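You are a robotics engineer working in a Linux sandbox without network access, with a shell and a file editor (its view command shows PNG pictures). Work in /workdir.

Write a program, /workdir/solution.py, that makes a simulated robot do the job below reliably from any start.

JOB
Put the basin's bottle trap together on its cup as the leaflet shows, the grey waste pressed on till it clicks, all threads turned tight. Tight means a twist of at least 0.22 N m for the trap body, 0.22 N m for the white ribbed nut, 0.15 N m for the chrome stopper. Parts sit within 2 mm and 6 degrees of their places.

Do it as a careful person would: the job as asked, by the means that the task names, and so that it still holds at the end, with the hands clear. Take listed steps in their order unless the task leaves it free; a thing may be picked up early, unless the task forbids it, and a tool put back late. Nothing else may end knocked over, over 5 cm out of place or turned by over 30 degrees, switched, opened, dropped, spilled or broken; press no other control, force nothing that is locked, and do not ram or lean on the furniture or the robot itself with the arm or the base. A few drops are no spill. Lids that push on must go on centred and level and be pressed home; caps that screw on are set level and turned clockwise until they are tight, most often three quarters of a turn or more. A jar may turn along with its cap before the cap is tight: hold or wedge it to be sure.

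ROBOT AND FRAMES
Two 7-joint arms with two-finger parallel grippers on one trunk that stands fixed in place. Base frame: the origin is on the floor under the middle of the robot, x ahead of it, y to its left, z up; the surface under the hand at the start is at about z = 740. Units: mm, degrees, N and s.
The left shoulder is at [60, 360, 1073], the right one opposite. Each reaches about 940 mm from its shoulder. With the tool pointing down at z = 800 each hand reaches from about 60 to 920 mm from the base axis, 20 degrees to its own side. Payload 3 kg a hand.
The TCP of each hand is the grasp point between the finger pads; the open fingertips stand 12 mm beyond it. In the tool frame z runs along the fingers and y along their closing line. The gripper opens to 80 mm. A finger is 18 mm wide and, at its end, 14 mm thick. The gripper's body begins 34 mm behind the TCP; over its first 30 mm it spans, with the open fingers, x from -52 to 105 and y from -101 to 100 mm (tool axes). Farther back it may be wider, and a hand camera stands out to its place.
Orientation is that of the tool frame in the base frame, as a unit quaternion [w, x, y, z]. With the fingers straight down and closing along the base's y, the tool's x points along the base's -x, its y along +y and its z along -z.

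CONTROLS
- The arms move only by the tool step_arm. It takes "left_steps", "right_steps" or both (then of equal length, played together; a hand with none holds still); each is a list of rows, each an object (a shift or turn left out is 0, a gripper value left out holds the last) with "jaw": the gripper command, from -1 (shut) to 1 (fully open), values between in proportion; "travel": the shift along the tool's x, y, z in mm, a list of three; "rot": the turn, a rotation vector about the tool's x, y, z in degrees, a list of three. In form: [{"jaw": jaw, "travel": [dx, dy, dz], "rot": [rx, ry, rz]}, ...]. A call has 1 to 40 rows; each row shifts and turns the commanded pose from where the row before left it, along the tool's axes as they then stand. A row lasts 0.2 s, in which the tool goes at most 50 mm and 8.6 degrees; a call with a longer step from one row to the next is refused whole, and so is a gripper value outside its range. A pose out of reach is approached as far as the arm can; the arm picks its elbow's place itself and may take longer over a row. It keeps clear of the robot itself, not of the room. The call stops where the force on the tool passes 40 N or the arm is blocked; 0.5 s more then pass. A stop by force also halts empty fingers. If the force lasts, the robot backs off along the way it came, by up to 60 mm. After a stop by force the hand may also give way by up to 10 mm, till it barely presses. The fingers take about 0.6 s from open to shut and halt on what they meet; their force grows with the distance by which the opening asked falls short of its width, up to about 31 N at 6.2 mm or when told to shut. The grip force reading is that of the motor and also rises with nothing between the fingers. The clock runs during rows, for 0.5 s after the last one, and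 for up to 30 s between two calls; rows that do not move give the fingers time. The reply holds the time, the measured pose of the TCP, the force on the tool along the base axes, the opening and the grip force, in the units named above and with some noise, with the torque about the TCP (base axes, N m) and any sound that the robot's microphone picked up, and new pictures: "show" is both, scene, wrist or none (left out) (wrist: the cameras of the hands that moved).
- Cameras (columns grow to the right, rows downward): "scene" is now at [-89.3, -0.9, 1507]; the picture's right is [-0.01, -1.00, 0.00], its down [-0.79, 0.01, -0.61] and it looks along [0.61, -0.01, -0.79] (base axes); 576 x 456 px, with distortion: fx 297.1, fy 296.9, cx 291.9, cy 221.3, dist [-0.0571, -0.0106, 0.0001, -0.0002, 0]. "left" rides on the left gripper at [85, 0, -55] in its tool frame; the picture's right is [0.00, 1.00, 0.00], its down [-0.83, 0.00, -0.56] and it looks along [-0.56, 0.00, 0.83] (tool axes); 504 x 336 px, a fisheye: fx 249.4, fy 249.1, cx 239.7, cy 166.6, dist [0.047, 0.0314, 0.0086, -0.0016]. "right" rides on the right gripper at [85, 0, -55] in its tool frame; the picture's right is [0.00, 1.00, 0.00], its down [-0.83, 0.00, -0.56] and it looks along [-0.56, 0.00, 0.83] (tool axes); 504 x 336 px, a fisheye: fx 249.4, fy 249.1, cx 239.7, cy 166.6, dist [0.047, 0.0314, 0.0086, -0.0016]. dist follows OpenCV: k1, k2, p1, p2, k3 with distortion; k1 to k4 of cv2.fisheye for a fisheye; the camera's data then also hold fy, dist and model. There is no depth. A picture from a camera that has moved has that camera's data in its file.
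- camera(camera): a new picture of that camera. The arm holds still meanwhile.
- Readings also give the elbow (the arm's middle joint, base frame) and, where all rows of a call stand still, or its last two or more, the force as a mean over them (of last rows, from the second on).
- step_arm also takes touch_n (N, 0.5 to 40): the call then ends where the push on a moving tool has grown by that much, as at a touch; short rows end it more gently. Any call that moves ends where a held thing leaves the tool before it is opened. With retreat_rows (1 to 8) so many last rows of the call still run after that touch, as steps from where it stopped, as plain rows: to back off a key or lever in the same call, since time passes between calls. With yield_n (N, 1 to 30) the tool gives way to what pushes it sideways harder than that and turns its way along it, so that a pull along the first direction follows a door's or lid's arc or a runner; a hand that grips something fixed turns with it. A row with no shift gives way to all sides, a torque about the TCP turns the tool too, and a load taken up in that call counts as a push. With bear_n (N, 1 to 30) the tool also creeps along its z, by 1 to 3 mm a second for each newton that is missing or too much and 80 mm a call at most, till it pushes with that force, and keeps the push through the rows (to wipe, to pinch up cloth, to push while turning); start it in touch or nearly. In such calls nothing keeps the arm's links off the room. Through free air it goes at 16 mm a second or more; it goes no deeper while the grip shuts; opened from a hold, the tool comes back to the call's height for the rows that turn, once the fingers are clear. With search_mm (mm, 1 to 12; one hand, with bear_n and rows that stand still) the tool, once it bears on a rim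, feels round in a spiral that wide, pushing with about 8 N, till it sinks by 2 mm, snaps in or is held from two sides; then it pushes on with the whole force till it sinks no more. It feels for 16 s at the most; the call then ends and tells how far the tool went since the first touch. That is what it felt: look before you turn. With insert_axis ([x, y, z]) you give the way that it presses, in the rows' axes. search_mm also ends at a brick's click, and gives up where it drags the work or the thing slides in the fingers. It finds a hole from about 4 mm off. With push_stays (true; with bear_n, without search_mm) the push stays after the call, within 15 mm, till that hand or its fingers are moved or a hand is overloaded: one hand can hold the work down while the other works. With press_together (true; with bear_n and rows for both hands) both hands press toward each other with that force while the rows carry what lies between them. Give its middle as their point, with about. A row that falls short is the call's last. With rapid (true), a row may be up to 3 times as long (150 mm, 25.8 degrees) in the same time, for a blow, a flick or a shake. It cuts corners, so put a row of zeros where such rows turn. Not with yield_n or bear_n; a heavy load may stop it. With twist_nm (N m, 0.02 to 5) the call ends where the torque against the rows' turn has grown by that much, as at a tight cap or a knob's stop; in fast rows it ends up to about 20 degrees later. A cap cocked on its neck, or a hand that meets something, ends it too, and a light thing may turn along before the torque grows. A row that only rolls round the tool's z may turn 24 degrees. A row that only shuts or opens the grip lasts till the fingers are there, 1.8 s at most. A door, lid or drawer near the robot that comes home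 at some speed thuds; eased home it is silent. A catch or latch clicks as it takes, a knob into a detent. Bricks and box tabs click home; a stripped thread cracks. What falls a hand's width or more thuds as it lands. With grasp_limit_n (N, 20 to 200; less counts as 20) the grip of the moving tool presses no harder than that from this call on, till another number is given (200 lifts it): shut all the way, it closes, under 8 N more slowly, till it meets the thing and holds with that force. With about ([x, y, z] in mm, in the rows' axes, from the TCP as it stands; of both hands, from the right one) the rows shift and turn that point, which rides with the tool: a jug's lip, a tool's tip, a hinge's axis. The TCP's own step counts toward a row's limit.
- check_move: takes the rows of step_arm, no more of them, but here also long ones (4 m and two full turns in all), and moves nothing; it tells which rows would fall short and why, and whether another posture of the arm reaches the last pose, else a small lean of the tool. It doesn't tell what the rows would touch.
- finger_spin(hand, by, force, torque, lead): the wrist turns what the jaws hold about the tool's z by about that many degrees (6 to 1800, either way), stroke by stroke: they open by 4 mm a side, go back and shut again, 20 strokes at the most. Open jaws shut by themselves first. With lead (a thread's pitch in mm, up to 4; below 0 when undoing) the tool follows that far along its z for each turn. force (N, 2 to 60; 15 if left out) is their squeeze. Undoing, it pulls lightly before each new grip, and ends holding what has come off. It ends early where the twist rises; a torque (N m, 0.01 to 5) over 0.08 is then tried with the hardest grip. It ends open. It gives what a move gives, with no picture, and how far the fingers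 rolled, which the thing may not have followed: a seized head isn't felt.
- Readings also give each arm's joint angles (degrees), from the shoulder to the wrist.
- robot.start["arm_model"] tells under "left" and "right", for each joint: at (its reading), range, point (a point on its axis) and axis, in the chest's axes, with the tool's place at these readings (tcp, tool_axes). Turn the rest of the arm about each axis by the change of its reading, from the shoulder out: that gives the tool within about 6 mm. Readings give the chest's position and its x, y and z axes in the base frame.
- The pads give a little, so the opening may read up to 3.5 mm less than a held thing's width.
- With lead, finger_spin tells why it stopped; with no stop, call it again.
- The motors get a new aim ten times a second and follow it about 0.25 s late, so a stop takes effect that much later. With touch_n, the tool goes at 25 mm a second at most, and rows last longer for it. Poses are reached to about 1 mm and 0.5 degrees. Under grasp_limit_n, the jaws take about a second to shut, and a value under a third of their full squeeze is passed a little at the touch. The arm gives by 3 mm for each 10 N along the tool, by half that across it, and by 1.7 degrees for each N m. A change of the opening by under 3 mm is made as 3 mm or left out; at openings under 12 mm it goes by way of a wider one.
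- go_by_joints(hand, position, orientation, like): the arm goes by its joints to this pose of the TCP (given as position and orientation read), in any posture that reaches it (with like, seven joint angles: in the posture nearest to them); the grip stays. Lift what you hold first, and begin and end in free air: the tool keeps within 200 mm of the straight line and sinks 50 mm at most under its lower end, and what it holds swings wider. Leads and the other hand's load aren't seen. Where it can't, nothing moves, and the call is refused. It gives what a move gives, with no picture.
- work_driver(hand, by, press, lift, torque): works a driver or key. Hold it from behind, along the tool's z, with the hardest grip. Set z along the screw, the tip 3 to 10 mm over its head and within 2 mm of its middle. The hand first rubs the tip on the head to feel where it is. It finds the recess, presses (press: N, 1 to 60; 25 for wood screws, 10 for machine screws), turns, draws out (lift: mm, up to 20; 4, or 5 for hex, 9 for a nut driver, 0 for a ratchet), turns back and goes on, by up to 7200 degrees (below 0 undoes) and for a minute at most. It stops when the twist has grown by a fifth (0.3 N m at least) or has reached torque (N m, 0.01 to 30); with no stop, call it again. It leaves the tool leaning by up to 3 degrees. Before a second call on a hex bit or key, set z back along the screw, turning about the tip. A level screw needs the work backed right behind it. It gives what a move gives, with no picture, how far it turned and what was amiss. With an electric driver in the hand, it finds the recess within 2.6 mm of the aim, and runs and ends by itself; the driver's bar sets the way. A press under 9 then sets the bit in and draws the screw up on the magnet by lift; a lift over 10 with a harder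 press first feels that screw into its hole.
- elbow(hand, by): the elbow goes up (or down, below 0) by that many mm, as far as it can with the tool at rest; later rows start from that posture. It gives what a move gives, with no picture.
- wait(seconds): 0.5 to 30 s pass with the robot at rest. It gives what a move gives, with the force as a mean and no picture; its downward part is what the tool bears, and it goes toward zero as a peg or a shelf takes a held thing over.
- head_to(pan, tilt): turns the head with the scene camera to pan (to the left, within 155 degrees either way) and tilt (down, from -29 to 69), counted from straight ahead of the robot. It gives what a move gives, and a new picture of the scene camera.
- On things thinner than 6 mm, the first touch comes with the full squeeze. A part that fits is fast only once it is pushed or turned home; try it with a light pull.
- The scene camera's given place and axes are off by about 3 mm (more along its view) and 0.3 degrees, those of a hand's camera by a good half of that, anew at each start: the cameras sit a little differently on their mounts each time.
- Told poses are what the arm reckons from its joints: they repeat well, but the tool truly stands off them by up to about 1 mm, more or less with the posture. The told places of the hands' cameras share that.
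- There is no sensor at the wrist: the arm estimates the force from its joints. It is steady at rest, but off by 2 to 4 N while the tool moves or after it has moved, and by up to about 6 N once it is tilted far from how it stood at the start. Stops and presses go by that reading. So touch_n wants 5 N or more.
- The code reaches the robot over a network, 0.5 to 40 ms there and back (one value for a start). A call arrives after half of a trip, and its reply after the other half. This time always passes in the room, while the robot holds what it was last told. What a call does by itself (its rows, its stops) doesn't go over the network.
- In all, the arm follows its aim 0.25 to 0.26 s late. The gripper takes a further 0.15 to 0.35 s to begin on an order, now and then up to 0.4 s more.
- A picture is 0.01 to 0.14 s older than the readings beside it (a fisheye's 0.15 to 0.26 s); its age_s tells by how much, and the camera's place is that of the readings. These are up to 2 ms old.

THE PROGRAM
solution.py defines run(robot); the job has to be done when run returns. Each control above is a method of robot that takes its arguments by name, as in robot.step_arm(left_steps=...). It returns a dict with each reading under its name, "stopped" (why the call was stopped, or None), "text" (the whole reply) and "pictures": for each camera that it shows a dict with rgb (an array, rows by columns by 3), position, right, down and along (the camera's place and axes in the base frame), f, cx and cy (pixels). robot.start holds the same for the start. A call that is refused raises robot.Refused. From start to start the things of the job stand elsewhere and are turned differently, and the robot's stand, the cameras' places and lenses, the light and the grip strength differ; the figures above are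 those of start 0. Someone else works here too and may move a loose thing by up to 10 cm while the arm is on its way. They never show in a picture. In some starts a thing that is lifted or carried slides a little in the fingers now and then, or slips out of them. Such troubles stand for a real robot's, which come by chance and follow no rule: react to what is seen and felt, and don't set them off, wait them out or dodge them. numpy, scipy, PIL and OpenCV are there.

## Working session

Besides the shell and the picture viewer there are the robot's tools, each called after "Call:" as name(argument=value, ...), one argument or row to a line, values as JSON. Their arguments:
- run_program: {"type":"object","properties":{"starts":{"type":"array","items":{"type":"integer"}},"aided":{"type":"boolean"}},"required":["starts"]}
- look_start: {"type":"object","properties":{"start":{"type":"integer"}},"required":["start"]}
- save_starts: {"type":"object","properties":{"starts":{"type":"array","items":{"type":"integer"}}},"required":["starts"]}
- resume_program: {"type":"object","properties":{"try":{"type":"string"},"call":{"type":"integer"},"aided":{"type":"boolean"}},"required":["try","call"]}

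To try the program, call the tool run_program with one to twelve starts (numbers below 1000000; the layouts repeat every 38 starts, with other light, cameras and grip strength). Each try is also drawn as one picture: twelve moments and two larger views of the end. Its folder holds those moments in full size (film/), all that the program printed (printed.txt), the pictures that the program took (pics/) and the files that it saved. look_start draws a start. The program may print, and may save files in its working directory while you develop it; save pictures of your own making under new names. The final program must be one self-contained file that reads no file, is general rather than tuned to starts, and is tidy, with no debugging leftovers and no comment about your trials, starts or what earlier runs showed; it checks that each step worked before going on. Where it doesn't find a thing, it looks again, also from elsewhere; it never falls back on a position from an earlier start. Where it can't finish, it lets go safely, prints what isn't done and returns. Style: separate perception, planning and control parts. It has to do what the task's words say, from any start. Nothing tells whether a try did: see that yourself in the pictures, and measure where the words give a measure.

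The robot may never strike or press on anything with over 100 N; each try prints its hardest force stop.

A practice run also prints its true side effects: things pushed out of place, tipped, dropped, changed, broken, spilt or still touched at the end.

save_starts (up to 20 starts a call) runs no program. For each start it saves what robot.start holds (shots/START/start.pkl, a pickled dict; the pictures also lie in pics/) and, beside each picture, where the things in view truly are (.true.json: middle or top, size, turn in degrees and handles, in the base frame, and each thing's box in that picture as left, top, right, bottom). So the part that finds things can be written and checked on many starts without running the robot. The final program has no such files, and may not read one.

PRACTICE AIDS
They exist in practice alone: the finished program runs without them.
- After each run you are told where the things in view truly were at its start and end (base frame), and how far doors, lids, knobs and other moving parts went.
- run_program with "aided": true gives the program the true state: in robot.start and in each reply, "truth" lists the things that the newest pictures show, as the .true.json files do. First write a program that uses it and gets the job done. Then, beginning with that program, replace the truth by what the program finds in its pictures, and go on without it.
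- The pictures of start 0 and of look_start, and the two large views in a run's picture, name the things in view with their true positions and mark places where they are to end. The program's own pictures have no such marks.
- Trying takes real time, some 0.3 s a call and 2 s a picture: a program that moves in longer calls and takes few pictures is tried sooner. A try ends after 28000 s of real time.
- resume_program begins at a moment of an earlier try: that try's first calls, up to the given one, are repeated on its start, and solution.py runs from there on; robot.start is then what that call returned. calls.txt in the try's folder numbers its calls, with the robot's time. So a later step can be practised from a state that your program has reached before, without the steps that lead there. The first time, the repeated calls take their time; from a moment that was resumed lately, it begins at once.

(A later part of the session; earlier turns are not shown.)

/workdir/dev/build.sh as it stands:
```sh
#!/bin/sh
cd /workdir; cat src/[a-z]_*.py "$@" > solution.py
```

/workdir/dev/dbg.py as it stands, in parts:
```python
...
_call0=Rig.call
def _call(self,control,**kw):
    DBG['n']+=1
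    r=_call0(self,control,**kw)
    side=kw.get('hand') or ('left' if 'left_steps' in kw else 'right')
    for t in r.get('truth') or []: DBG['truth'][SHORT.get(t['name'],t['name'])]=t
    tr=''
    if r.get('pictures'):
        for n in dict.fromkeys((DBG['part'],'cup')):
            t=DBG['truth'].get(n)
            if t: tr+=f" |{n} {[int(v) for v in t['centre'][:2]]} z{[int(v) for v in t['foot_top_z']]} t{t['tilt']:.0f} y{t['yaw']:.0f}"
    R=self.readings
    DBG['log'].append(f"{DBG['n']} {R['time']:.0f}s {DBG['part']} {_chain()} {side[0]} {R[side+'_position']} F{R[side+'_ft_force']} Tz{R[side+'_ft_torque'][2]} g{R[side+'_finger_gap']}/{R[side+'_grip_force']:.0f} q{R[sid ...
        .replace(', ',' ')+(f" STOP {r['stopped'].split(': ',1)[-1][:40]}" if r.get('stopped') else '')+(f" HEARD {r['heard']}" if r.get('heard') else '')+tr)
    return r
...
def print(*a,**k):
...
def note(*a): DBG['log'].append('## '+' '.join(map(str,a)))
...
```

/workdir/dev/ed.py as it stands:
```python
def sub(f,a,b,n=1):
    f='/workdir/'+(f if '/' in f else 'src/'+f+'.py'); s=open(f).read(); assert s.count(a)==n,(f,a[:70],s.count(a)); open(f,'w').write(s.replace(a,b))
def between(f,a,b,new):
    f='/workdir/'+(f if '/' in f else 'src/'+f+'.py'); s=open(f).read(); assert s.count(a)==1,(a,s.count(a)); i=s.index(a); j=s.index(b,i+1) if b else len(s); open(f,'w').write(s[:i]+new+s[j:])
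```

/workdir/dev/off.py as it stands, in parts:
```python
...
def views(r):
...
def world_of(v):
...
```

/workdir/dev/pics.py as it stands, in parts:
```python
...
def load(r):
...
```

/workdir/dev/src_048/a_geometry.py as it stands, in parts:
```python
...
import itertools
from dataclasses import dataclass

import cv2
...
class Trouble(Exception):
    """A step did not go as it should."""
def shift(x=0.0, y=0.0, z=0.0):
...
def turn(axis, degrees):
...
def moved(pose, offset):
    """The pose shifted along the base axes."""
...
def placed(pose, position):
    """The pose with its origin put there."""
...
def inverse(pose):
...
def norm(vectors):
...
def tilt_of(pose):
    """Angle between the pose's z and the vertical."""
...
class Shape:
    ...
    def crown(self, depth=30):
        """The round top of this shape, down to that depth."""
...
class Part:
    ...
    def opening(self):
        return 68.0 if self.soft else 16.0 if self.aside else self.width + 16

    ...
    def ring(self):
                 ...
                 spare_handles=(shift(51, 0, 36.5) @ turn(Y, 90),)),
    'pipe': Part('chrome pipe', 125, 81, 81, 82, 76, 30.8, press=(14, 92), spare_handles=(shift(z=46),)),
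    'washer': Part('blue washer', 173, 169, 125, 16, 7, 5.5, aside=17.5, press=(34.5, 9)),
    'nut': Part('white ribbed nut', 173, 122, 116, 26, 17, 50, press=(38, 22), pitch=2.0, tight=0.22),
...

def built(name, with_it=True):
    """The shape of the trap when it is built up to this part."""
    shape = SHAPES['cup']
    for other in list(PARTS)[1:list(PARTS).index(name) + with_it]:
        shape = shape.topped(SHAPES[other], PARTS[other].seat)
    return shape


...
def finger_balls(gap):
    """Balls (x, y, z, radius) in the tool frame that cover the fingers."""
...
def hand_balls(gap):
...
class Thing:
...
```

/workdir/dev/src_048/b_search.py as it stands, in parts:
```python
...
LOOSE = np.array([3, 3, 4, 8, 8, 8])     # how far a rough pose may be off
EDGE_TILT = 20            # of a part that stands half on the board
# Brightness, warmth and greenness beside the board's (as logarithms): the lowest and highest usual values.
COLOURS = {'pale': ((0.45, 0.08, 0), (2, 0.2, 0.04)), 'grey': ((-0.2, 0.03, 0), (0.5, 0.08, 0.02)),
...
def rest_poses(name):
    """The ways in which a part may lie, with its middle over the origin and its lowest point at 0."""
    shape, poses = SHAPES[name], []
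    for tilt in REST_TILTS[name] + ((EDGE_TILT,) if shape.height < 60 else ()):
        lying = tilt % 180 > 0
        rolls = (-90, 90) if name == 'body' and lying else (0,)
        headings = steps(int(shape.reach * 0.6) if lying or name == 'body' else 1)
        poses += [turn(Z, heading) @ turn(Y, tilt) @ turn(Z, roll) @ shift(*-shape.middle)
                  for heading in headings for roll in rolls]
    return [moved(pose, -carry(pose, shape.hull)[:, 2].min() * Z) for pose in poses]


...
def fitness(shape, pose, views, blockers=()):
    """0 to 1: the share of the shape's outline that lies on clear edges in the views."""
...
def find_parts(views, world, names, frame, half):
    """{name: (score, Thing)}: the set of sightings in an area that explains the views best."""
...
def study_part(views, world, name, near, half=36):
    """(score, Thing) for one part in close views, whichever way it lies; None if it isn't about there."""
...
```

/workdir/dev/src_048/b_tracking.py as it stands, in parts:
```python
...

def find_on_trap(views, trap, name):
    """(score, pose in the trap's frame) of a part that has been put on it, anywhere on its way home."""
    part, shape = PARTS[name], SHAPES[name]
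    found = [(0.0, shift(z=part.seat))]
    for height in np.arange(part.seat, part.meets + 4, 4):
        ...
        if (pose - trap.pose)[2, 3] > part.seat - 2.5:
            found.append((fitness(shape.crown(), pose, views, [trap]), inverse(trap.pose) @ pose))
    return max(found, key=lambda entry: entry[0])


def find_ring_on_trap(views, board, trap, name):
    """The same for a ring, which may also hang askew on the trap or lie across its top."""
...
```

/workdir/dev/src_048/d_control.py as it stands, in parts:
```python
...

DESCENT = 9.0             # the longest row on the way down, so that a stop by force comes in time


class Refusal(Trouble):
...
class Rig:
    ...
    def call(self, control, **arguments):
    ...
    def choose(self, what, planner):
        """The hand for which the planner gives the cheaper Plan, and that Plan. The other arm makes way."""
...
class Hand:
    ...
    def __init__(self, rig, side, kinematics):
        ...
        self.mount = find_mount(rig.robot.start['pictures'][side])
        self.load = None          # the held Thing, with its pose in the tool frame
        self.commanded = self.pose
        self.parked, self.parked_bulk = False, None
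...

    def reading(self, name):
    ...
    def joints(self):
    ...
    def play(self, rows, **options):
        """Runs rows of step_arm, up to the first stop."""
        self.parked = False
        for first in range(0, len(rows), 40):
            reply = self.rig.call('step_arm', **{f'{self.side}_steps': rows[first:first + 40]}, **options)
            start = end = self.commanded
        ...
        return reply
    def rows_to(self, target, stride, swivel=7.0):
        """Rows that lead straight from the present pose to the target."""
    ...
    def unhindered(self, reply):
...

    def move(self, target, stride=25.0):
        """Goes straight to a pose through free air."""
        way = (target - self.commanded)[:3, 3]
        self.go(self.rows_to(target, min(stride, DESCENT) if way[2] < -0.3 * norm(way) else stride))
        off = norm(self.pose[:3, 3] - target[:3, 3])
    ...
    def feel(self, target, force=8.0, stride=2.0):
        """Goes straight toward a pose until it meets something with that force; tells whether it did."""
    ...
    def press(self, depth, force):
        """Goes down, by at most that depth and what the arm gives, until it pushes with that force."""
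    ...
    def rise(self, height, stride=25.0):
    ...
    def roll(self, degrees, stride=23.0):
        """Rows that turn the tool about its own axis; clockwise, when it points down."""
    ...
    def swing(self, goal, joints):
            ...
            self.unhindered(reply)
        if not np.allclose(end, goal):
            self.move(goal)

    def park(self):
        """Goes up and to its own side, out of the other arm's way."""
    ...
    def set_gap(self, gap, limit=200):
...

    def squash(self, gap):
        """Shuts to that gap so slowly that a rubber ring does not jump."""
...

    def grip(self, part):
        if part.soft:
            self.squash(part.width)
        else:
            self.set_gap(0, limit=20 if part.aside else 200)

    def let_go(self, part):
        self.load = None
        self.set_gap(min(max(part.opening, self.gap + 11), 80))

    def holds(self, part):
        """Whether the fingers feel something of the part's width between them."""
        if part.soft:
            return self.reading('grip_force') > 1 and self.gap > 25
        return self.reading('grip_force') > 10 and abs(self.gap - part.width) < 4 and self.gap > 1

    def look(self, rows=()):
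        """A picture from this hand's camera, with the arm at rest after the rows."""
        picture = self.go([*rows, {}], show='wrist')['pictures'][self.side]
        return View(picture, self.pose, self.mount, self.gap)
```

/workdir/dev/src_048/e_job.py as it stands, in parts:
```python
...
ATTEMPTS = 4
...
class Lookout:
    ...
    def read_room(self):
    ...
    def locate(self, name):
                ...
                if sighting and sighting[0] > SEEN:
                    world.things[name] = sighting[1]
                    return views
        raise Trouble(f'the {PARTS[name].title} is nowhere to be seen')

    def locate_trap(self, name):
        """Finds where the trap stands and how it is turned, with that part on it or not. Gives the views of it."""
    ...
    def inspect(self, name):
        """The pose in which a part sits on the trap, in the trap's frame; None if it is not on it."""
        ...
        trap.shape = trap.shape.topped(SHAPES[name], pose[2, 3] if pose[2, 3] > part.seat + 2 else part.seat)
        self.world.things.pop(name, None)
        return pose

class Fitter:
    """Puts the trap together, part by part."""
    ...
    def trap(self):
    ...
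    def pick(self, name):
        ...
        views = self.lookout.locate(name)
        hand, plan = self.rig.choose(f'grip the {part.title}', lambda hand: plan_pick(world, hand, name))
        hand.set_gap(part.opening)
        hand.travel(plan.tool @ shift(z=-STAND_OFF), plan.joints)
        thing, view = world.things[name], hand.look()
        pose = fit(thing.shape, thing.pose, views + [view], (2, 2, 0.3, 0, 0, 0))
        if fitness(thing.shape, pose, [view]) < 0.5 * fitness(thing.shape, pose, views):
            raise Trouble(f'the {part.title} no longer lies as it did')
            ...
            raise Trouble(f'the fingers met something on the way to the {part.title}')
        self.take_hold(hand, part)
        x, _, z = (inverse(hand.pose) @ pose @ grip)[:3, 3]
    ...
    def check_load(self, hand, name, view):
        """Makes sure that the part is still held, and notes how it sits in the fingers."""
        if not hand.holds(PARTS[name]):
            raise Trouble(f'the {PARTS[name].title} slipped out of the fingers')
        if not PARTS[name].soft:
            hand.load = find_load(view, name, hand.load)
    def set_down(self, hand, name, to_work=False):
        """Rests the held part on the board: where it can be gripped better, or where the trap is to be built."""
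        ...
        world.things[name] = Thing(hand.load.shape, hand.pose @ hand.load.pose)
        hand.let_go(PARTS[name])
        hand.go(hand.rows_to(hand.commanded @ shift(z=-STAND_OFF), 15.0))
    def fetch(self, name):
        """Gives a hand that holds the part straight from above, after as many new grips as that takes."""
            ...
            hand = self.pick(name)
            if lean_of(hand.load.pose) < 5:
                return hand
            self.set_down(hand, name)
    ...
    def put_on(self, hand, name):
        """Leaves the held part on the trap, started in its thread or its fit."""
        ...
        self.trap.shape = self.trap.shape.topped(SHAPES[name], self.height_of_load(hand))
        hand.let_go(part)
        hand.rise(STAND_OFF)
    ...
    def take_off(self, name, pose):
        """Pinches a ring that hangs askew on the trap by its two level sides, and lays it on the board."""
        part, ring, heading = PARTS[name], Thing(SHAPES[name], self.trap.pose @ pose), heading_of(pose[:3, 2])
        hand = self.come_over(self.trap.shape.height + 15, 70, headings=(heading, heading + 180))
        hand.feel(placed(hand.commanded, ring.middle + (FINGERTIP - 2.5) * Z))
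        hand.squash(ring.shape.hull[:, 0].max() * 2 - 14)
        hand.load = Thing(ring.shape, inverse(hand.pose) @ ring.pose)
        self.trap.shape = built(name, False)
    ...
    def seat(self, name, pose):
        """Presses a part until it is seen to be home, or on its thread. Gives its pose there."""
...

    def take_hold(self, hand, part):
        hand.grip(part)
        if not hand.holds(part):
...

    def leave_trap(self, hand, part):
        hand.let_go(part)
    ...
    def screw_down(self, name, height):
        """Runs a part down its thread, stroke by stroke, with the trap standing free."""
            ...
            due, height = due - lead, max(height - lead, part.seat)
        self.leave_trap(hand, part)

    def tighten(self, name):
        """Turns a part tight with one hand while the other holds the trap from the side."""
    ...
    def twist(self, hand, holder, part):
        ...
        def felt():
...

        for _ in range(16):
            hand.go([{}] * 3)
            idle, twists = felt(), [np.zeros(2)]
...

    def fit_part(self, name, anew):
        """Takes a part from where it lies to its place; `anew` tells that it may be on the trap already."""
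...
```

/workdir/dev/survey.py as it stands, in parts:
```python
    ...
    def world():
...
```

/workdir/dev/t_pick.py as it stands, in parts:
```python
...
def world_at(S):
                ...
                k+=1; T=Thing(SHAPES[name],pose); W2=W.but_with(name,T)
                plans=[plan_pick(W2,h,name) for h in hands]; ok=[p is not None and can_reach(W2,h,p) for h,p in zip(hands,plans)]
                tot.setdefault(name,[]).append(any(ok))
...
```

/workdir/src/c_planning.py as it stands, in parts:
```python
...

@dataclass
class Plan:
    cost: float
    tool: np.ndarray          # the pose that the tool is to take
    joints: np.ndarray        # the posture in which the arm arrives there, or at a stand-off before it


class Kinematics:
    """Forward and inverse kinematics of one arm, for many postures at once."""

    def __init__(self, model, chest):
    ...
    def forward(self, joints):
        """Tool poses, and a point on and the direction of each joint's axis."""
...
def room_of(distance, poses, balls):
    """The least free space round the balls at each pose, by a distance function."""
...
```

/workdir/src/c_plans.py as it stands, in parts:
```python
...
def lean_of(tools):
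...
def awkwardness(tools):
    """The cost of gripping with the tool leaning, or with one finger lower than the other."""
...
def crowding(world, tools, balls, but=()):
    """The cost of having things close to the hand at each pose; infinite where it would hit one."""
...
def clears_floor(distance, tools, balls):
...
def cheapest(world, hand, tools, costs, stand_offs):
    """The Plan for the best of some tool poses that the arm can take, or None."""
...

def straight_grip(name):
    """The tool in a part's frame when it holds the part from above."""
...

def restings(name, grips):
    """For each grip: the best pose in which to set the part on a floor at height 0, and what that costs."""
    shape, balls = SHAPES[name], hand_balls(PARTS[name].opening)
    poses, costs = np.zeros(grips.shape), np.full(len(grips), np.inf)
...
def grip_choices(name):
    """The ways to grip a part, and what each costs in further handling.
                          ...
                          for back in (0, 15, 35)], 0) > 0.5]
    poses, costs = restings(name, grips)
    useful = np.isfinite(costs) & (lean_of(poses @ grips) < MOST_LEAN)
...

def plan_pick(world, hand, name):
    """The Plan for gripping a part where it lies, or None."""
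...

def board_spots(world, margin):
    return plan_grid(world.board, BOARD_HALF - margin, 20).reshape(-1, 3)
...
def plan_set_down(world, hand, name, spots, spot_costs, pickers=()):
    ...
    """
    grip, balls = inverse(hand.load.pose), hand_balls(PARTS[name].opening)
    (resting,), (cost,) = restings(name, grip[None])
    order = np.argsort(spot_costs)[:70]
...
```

```bash
cd /workdir && export OMP_NUM_THREADS=1 OPENBLAS_NUM_THREADS=1 && PYTHONPATH=dev python - <<'E'
from ed import sub, between
import re
# --- geometry
sub('a_geometry',"from dataclasses import dataclass\n","from dataclasses import dataclass, replace\n")
sub('a_geometry',"return 68.0 if self.soft else 16.0 if self.aside else self.width + 16","return 16.0 if self.aside else self.width + (28 if self.soft else 16)")
sub('a_geometry',"spare_handles=(shift(z=46),)),","\n                 spare_handles=(shift(z=46), shift(z=16))),")
sub('a_geometry',"press=(14, 92), \n","press=(14, 92),\n")
sub('a_geometry','''def built(name, with_it=True):''','''def by_girth(name):
    """How a part is handled when it is pinched across its whole girth, just to be moved."""
    part, girth = PARTS[name], 2 * max(outer for _, outer, _, _ in SHAPES[name].pieces[0].tubes)
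    return replace(part, aside=0.0, soft=part.ring, width=girth - (14 if part.ring else 3))


def built(name, with_it=True):''')
# --- search
sub('b_search',"EDGE_TILT = 20            # of a part that stands half on the board\n","EDGE_TILT = 20            # of a low part that stands half on the board\nPROPPED_TILT = 70         # of a long part that lies with one end on something\n")
sub('b_search',"((EDGE_TILT,) if shape.height < 60 else ())","(EDGE_TILT if shape.height < 60 else PROPPED_TILT,)")
# --- tracking
sub('b_tracking','''def find_on_trap(views, trap, name):''','''@dataclass
class Window:
    """Among blockers, it hides everything but what lies behind the thing."""
    thing: Thing

    def hides(self, points, eye, skin):
        return ~self.thing.hides(points, eye, -skin)


def find_on_trap(views, trap, name):''')
sub('b_tracking','''            found.append((fitness(shape.crown(), pose, views, [trap]), inverse(trap.pose) @ pose))
    return max(found, key=lambda entry: entry[0])
''','''            found.append((fitness(shape.crown(), pose, views, [trap]), inverse(trap.pose) @ pose))
    score, pose = max(found, key=lambda entry: entry[0])
    bare = fitness(trap.shape.crown(trap.shape.height), trap.pose, views, [Window(Thing(shape, trap.pose @ pose))])
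    return score * (score > bare), pose
''')
# --- plans
between('c_plans','def straight_grip(name):','def restings','')
sub('c_plans','''def restings(name, grips):
    """For each grip: the best pose in which to set the part on a floor at height 0, and what that costs."""
    shape, balls = SHAPES[name], hand_balls(PARTS[name].opening)''','''def restings(name, grips, opening):
    """For each grip: the best pose in which to set the part on a floor at height 0, and what that costs."""
    shape, balls = SHAPES[name], hand_balls(opening)''')
sub('c_plans',"poses, costs = restings(name, grips)","poses, costs = restings(name, grips, part.opening)")
sub('c_plans','''    grip, balls = inverse(hand.load.pose), hand_balls(PARTS[name].opening)
    (resting,), (cost,) = restings(name, grip[None])''','''    grip, balls = inverse(hand.load.pose), hand_balls(hand.gripped.opening)
    (resting,), (cost,) = restings(name, grip[None], hand.gripped.opening)''')
between('c_plans','def plan_pick(world, hand, name):','def board_spots','''def plan_grip(world, hand, name, tools, costs, opening):
    """The Plan for the best of some grips on a part where it lies, or None."""
    balls = hand_balls(opening)
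    fair = (lean_of(tools) < MOST_LEAN) & (abs(tools[:, 2, 1]) < 0.45)
    fair[fair] = clears_floor(world.floor_distance, tools[fair], balls)
    tools, costs = tools[fair], (costs + awkwardness(tools))[fair]
    for back in (0, 15, 35, STAND_OFF):
        costs += crowding(world, tools @ shift(z=-back), balls, but=[name]) / 4
        costs += crowding(world, moved(tools, back * Z), balls, but=[name]) / 4
    return cheapest(world, hand, tools, costs, tools @ shift(z=-STAND_OFF))


def plan_pick(world, hand, name):
    """The Plan for gripping a part so that it can be fitted, or set down better; or None."""
    grips, costs = grip_choices(name)
    if name == 'body':
        costs = costs + 2 * (1 + grips[:, 0, 0])      # its outlet is best kept out of the camera's view
    return plan_grip(world, hand, name, world.things[name].pose @ grips, costs, PARTS[name].opening)


def plan_pinch(world, hand, name):
    """The Plan for pinching a hemmed-in part across its girth, if only with the fingers' corners; or None."""
    thing, opening = world.things[name], by_girth(name).opening
    length, fingers = thing.shape.height, finger_balls(opening)
    widest = max(thing.shape.pieces[0].tubes, key=lambda tube: tube[1])
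    heights = [np.mean(widest[2:])] + ([0.15 * length, 0.6 * length] if length > 51 else [])
    tools = thing.pose @ np.array([shift(z=height) @ turn(Z, heading) @ turn(Y, slant) @ shift(z=-6)
                                   for height in heights for heading in steps(36) for slant in steps(36)])
    tools = moved(tools, np.maximum(1.2 - room_of(world.floor_distance, tools, fingers), 0)[:, None] * Z)
    tools = tools[np.min([room_of(thing.distance, tools @ shift(z=-back), hand_balls(opening))
                          for back in (0, 15, 35)], 0) > 1]
    return plan_grip(world, hand, name, tools, 0, opening)


''')
# --- control
sub('d_control',"DESCENT = 9.0             # the longest row on the way down, so that a stop by force comes in time\n","DESCENT = 9.0             # the longest row on the way down, so that a stop by force comes in time\nCARRYING = 15.0           # the longest row with a part in the fingers\n")
sub('d_control',"        self.load = None          # the held Thing, with its pose in the tool frame\n","        self.gripped = None       # the Part on which the fingers were last shut\n        self.load = None          # the carried Thing, with its pose in the tool frame\n")
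sub('d_control','''    def move(self, target, stride=25.0):
        """Goes straight to a pose through free air."""
        way = (target - self.commanded)[:3, 3]
''','''    def move(self, target, stride=25.0):
        """Goes straight to a pose through free air."""
        way, stride = (target - self.commanded)[:3, 3], min(stride, CARRYING) if self.load else stride
''')
between('d_control',"        self.parked = False\n        postures = np.linspace","        if not np.allclose(end, goal):",'''        legs = abs(end_joints - self.joints)[:6].max() / 70
        if self.load:
            legs = max(4 * legs, norm((end - start)[:3, 3]) / 120, abs(end_joints - self.joints)[6] / 60)
        postures = np.linspace(self.joints, end_joints, 2 + int(legs))[1:]
        for pose, posture in zip([*self.kinematics.forward(postures)[0][:-1], end], postures):
            if self.load:
                self.go(self.rows_to(pose, CARRYING))
            if not self.load or abs(self.joints - posture).max() > 15 or norm((self.pose - pose)[:3, 3]) > 4:
                self.take_posture(pose, posture)
''')
sub('d_control','''    def park(self):''','''    def take_posture(self, pose, joints):
        self.parked = False
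        reply = self.rig.call('go_by_joints', hand=self.side, position=pose[:3, 3].tolist(), like=joints.tolist(),
                              orientation=np.roll(Rotation.from_matrix(pose[:3, :3]).as_quat(), 1).tolist())
        self.commanded = self.pose if reply['stopped'] else pose
        self.unhindered(reply)

    def park(self):''')
between('d_control',"    def squash(self, gap):","    def look(self, rows=()):",'''    def grip(self, part):
        """Shuts the fingers on a part; on a soft one so slowly that it does not jump."""
        self.gripped = part
        if part.soft:
            self.play([{'jaw': (part.width + more) / 40 - 1} for more in range(16, -1, -4)] + [{}] * 3)
        else:
            self.set_gap(0, limit=20 if part.aside else 200)
        if not self.holding:
            raise Trouble(f'the fingers shut to {self.gap:.0f} mm on the {part.title}')

    def let_go(self):
        self.set_gap(min(max(self.gripped.opening, self.gap + 11), 80))
        self.gripped = self.load = None

    @property
    def holding(self):
        """Whether the fingers feel something of the gripped part's width between them."""
        if self.gripped is None:
            return False
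        if self.gripped.soft:
            return self.reading('grip_force') > 1 and self.gap > 22
        return self.reading('grip_force') > 10 and abs(self.gap - self.gripped.width) < 4 and self.gap > 1

''')
# --- job
s=open('src/e_job.py').read()
s=s.replace("self.take_hold(hand, part)","hand.grip(part)").replace("hand.let_go(part)","hand.let_go()").replace("hand.let_go(PARTS[name])","hand.let_go()").replace("self.leave_trap(hand, part)","self.leave_trap(hand)").replace("def leave_trap(self, hand, part):","def leave_trap(self, hand):")
open('src/e_job.py','w').write(s)
between('e_job',"    def take_hold(self, hand, part):","    def leave_trap","")
sub('e_job',"""    def leave_trap(self, hand):
        hand.let_go()
""","""    def leave_trap(self, hand):
        if hand.gripped:
            hand.let_go()
""")
sub('e_job',"""        hand, plan = self.rig.choose(f'grip the {part.title}', lambda hand: plan_pick(world, hand, name))
""","""        try:
            hand, plan = self.rig.choose(f'grip the {part.title}', lambda hand: plan_pick(world, hand, name))
        except Refusal:
            hand, plan = self.rig.choose(f'grip the {part.title}', lambda hand: plan_pinch(world, hand, name))
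            part = by_girth(name)
""")
sub('e_job',"""        if not hand.holds(PARTS[name]):
            raise Trouble(f'the {PARTS[name].title} slipped out of the fingers')
        if not PARTS[name].soft:""","""        if not hand.holding:
            raise Trouble(f'the {PARTS[name].title} slipped out of the fingers')
        if not hand.gripped.soft:""")
sub('e_job',"            if lean_of(hand.load.pose) < 5:\n","            if hand.gripped is PARTS[name] and lean_of(hand.load.pose) < 5:\n")
sub('e_job',"""                    world.things[name] = sighting[1]
""","""                    world.things[name] = with_handy_top(sighting[1]) if name == 'pipe' else sighting[1]
""")
sub('c_plans','''def plan_grip(world''','''def with_handy_top(thing):
    """A thing that is alike at both ends, with the higher or nearer end taken for its top."""
    if thing.pose[:3, 2] @ (2 * Z - X) > 0:
        return thing
    return Thing(thing.shape, thing.pose @ shift(z=thing.shape.height) @ turn(Y, 180))


def plan_grip(world''')
sub('e_job',"part, ring, heading = PARTS[name], Thing(","ring, heading = Thing(")
sub('e_job',"        hand.squash(ring.shape.hull[:, 0].max() * 2 - 14)\n","        hand.grip(by_girth(name))\n")
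between('e_job',"        for _ in range(16):\n            hand.go([{}] * 3)","            hand.let_go()\n            hand.go(hand.roll(-TIGHTENING_TURN))","""        for _ in range(10):
            hand.go([{}] * 3)
            idle, twists = felt(), [0.0]
            for _ in range(TIGHTENING_TURN // 3):
                hand.go(hand.roll(3, stride=1) + [{}] * 3)
                twists.append(np.mean(felt() - idle))
                print('   twist', (felt() - idle).round(2))
                if min(twists[-2:]) > 2.1 * part.tight:
                    return
            if np.median(twists) > 1.6 * part.tight:      # the pads slide on it: it turns no more
                return
""")
between('e_job',"    def fit_part(self, name, anew):",None,'''    def may_be_on_trap(self, name):
        thing = self.world.things.get(name)
        return thing is None or norm((thing.middle - self.trap.middle)[:2]) < 65

    def fit_part(self, name):
        """Takes a part to its place, from wherever it is."""
        if name == 'cup':
            self.set_down(self.fetch(name), name, to_work=True)
            self.trap.pose = shift(*self.trap.pose[:2, 3], BOARD_Z)
            self.lookout.locate_trap(name)
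            return
        if not self.may_be_on_trap(name) or (pose := self.lookout.inspect(name)) is None:
            self.put_on(self.fetch(name), name)
            pose = self.lookout.inspect(name)
        pose = self.seat(name, pose)
        if PARTS[name].pitch:
            self.screw_down(name, pose[2, 3])
            self.tighten(name)
            if self.seat(name, self.lookout.inspect(name))[2, 3] > PARTS[name].seat + 1.5:
                raise Trouble(f'the {PARTS[name].title} is tight before it is home')

    def free_hand(self, hand, name):
        """After a mishap: leaves a hand empty and clear, with what it held resting on the trap or the board."""
        pose = hand.pose @ (hand.load.pose if hand.load else np.eye(4))
        offset = (pose - self.trap.pose)[:3, 3] if self.done else np.full(3, np.inf)
        at_trap = norm(offset[:2]) < 12 and offset[2] < PARTS[name].meets - 5
        sideways = lean_of(hand.pose) > 65
        if hand.load and hand.holding and not at_trap:
            hand.rise(min(max(1040 - hand.pose[2, 3], 0), STAND_OFF), 6.0)
            return self.set_down(hand, name)
        if hand.load and not at_trap:
            self.world.things[name] = Thing(hand.load.shape, shift(*pose[:2, 3], BOARD_Z))
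        elif hand.holding and lean_of(hand.pose) < 10:
            hand.press(150, 12.0)
        if hand.gripped:
            hand.let_go()
        elif sideways:
            hand.set_gap(80)
        if hand.pose[2, 3] < 1020:
            hand.feel(hand.commanded @ shift(z=-HOLDER_STAND_OFF if sideways else -STAND_OFF), 15.0, 5.0)

    def free_hands(self, name):
        for hand in sorted(self.rig.hands, key=lambda hand: -lean_of(hand.pose)):
            if hand.load or not hand.parked:
                self.free_hand(hand, name)

    def finish_part(self, name):
        """Fits a part, trying anew after each mishap."""
        self.aim_off = np.zeros(3)
        for attempt in range(ATTEMPTS):
            for hand in self.rig.hands:
                hand.setbacks = hand.setbacks + (not hand.parked) if attempt else 0
            try:
                if attempt:
                    self.free_hands(name)
                return self.fit_part(name)
            except Trouble as trouble:
                print(f'While fitting the {PARTS[name].title}: {trouble}.')
        self.free_hands(name)
        raise Trouble(f'the {PARTS[name].title} could not be fitted')

    def work(self):
        self.lookout.read_room()
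        for name in PARTS:
            self.finish_part(name)
            self.done.append(name)

    def withdraw(self):
        """Takes the hands clear of the work; what one of them still holds is first lowered until it rests."""
        for hand in self.rig.hands:
            try:
                if hand.holding:
                    hand.press(hand.pose[2, 3] - TABLE_Z, 25.0)
                    hand.let_go()
                hand.park()
            except Trouble as trouble:
                print(f'While withdrawing: {trouble}.')


def run(robot):
    fitter = Fitter(Rig(robot))
    try:
        fitter.work()
        print('The trap is put together.')
    except Trouble as trouble:
        missing = ', '.join(part.title for name, part in PARTS.items() if name not in fitter.done)
        print(f'Stopped, because {trouble}. Not fitted: {missing}.')
    fitter.withdraw()
''')
E
sed -i 's/plans=\[plan_pick(W2,h,name) for h in hands\];/plans=[plan_pick(W2,h,name) or plan_pinch(W2,h,name) for h in hands];/' dev/t_pick.py
sh dev/build.sh dev/dbg.py; python dev/names.py | grep -v "unused local"
python dev/t_pick.py 1 048_start0 048_start7 048_start12 048_start19 > /tmp/p1.txt & python dev/t_pick.py 2 048_start18 048_start31 048_start9 048_start4 > /tmp/p2.txt; wait; cat /tmp/p1.txt /tmp/p2.txt
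```

```text
undefined STATE in _resume
unused globals []
unused methods []
048_start0 pipe tilt 90 [391. -19. 766.] axis [-0.2  1. ] plans [False, False] leaflet 312 wall 489 past -4 [(7, 'cup'), (122, 'stopper')]
048_start7 nut tilt 0 [577. -14. 761.] axis [0. 0.] plans [False, False] leaflet 291 wall 566 past -45 [(2, 'cup'), (140, 'stopper')]
{'cup': '16/16', 'seal': '16/16', 'body': '16/16', 'pipe': '11/12', 'washer': '12/12', 'nut': '11/12', 'waste': '12/12', 'gasket': '12/12', 'strainer': '12/12', 'stopper': '12/12'}
048_start18 pipe tilt 90 [647. 130. 766.] axis [0.9 0.4] plans [False, False] leaflet 118 wall 634 past -99 [(20, 'strainer'), (31, 'cup')]
048_start31 washer tilt 0 [604.   2. 754.] axis [0. 0.] plans [False, False] leaflet 210 wall 526 past -114 [(4, 'cup'), (89, 'stopper')]
048_start9 nut tilt 180 [513.  38. 761.] axis [0. 0.] plans [False, False] leaflet 248 wall 574 past -98 [(8, 'cup'), (175, 'stopper')]
{'cup': '16/16', 'seal': '16/16', 'body': '16/16', 'pipe': '15/16', 'washer': '11/12', 'nut': '11/12', 'waste': '12/12', 'gasket': '12/12', 'strainer': '12/12', 'stopper': '12/12'}
```

```bash
cd /workdir && export OMP_NUM_THREADS=1 OPENBLAS_NUM_THREADS=1 && PYTHONPATH=dev python - <<'E'
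from ed import sub, between
sub('e_job',"        raise Trouble(f'the {PARTS[name].title} is nowhere to be seen')","        world.things.pop(name, None)\n        raise Trouble(f'the {PARTS[name].title} is nowhere to be seen')")
sub('dev/dbg.py',"q{R[side+'_joint angles'][6]:.0f}\"","q{R[side+'_joint angles'][3]:.0f}/{R[side+'_joint angles'][6]:.0f}\"")
sub('dev/dbg.py',"    r=_call0(self,control,**kw)\n","    try: r=_call0(self,control,**kw)\n    except Refusal as e: note('REFUSED',str(e)[:200]); raise\n")
E
sh dev/build.sh dev/dbg.py; python - <<'E'
exec(open('/workdir/dev/off.py').read())
V=views('048_start4'); ns=[n for n in V if 230<n<250]; print([(n,V[n].d['tag'][-40:]) for n in ns])
W=world_of(V[235]); W.rails=[]
vs=[V[235],V[237]]; f=find_parts(vs,W,['pipe'],placed(W.board,W.things['pipe'].middle),(140,140)); print(f['pipe'][0],f['pipe'][1].middle,tilt_of(f['pipe'][1].pose))
vs=[V[239],V[241]]; r=study_part(vs,W,'pipe',np.array([796,26,770.])); print(r[0],r[1].middle,tilt_of(r[1].pose))
exec(open('/workdir/dev/t_pick.py').read().split('import pickle')[1].split('if __name__')[0]); import pickle
A=pickle.load(open('runs/048_start4/states.pkl','rb')); W,hands=world_at(A[222]); W.things['pipe']=with_handy_top(r[1])
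for h in hands: p=plan_pick(W,h,'pipe'); q=plan_pinch(W,h,'pipe'); print(p and p.cost,q and q.cost)
A=pickle.load(open('runs/048_start19/states.pkl','rb')); W,hands=world_at(A[156])
for h in hands: t=time.time(); p=plan_pick(W,h,'body'); q=plan_pinch(W,h,'body'); print(p and p.cost,q and (q.cost,q.tool[:3,3],lean_of(q.tool)),time.time()-t)
E
```

```text
[(231, 'ck>locate>close_views>look_round>look_at'), (233, 'ck>locate>close_views>look_round>look_at'), (235, 'ck>locate>close_views>look_round>look_at'), (237, 'ck>locate>close_views>look_round>look_at'), (239, 'ck>locate>close_views>look_round>look_at'), (241, 'ck>locate>close_views>look_round>look_at'), (245, 'fetch>pick>locate>overviews>look_at'), (248, 'fetch>pick>locate>overviews>look_at')]
0.3113360278373963 [795.86  26.56 772.02] 69.95997300653289
0.3745945428410001 [795.64  26.36 770.89] 70.98729457723543
55.84292169962748 0.8175675354388506
57.26341794689102 2.057064469838992
None None 0.7984635829925537
None (np.float64(4.072145278666748), array([ 680.81, -283.77,  772.49]), np.float64(47.17260272662071)) 0.5503809452056885
```

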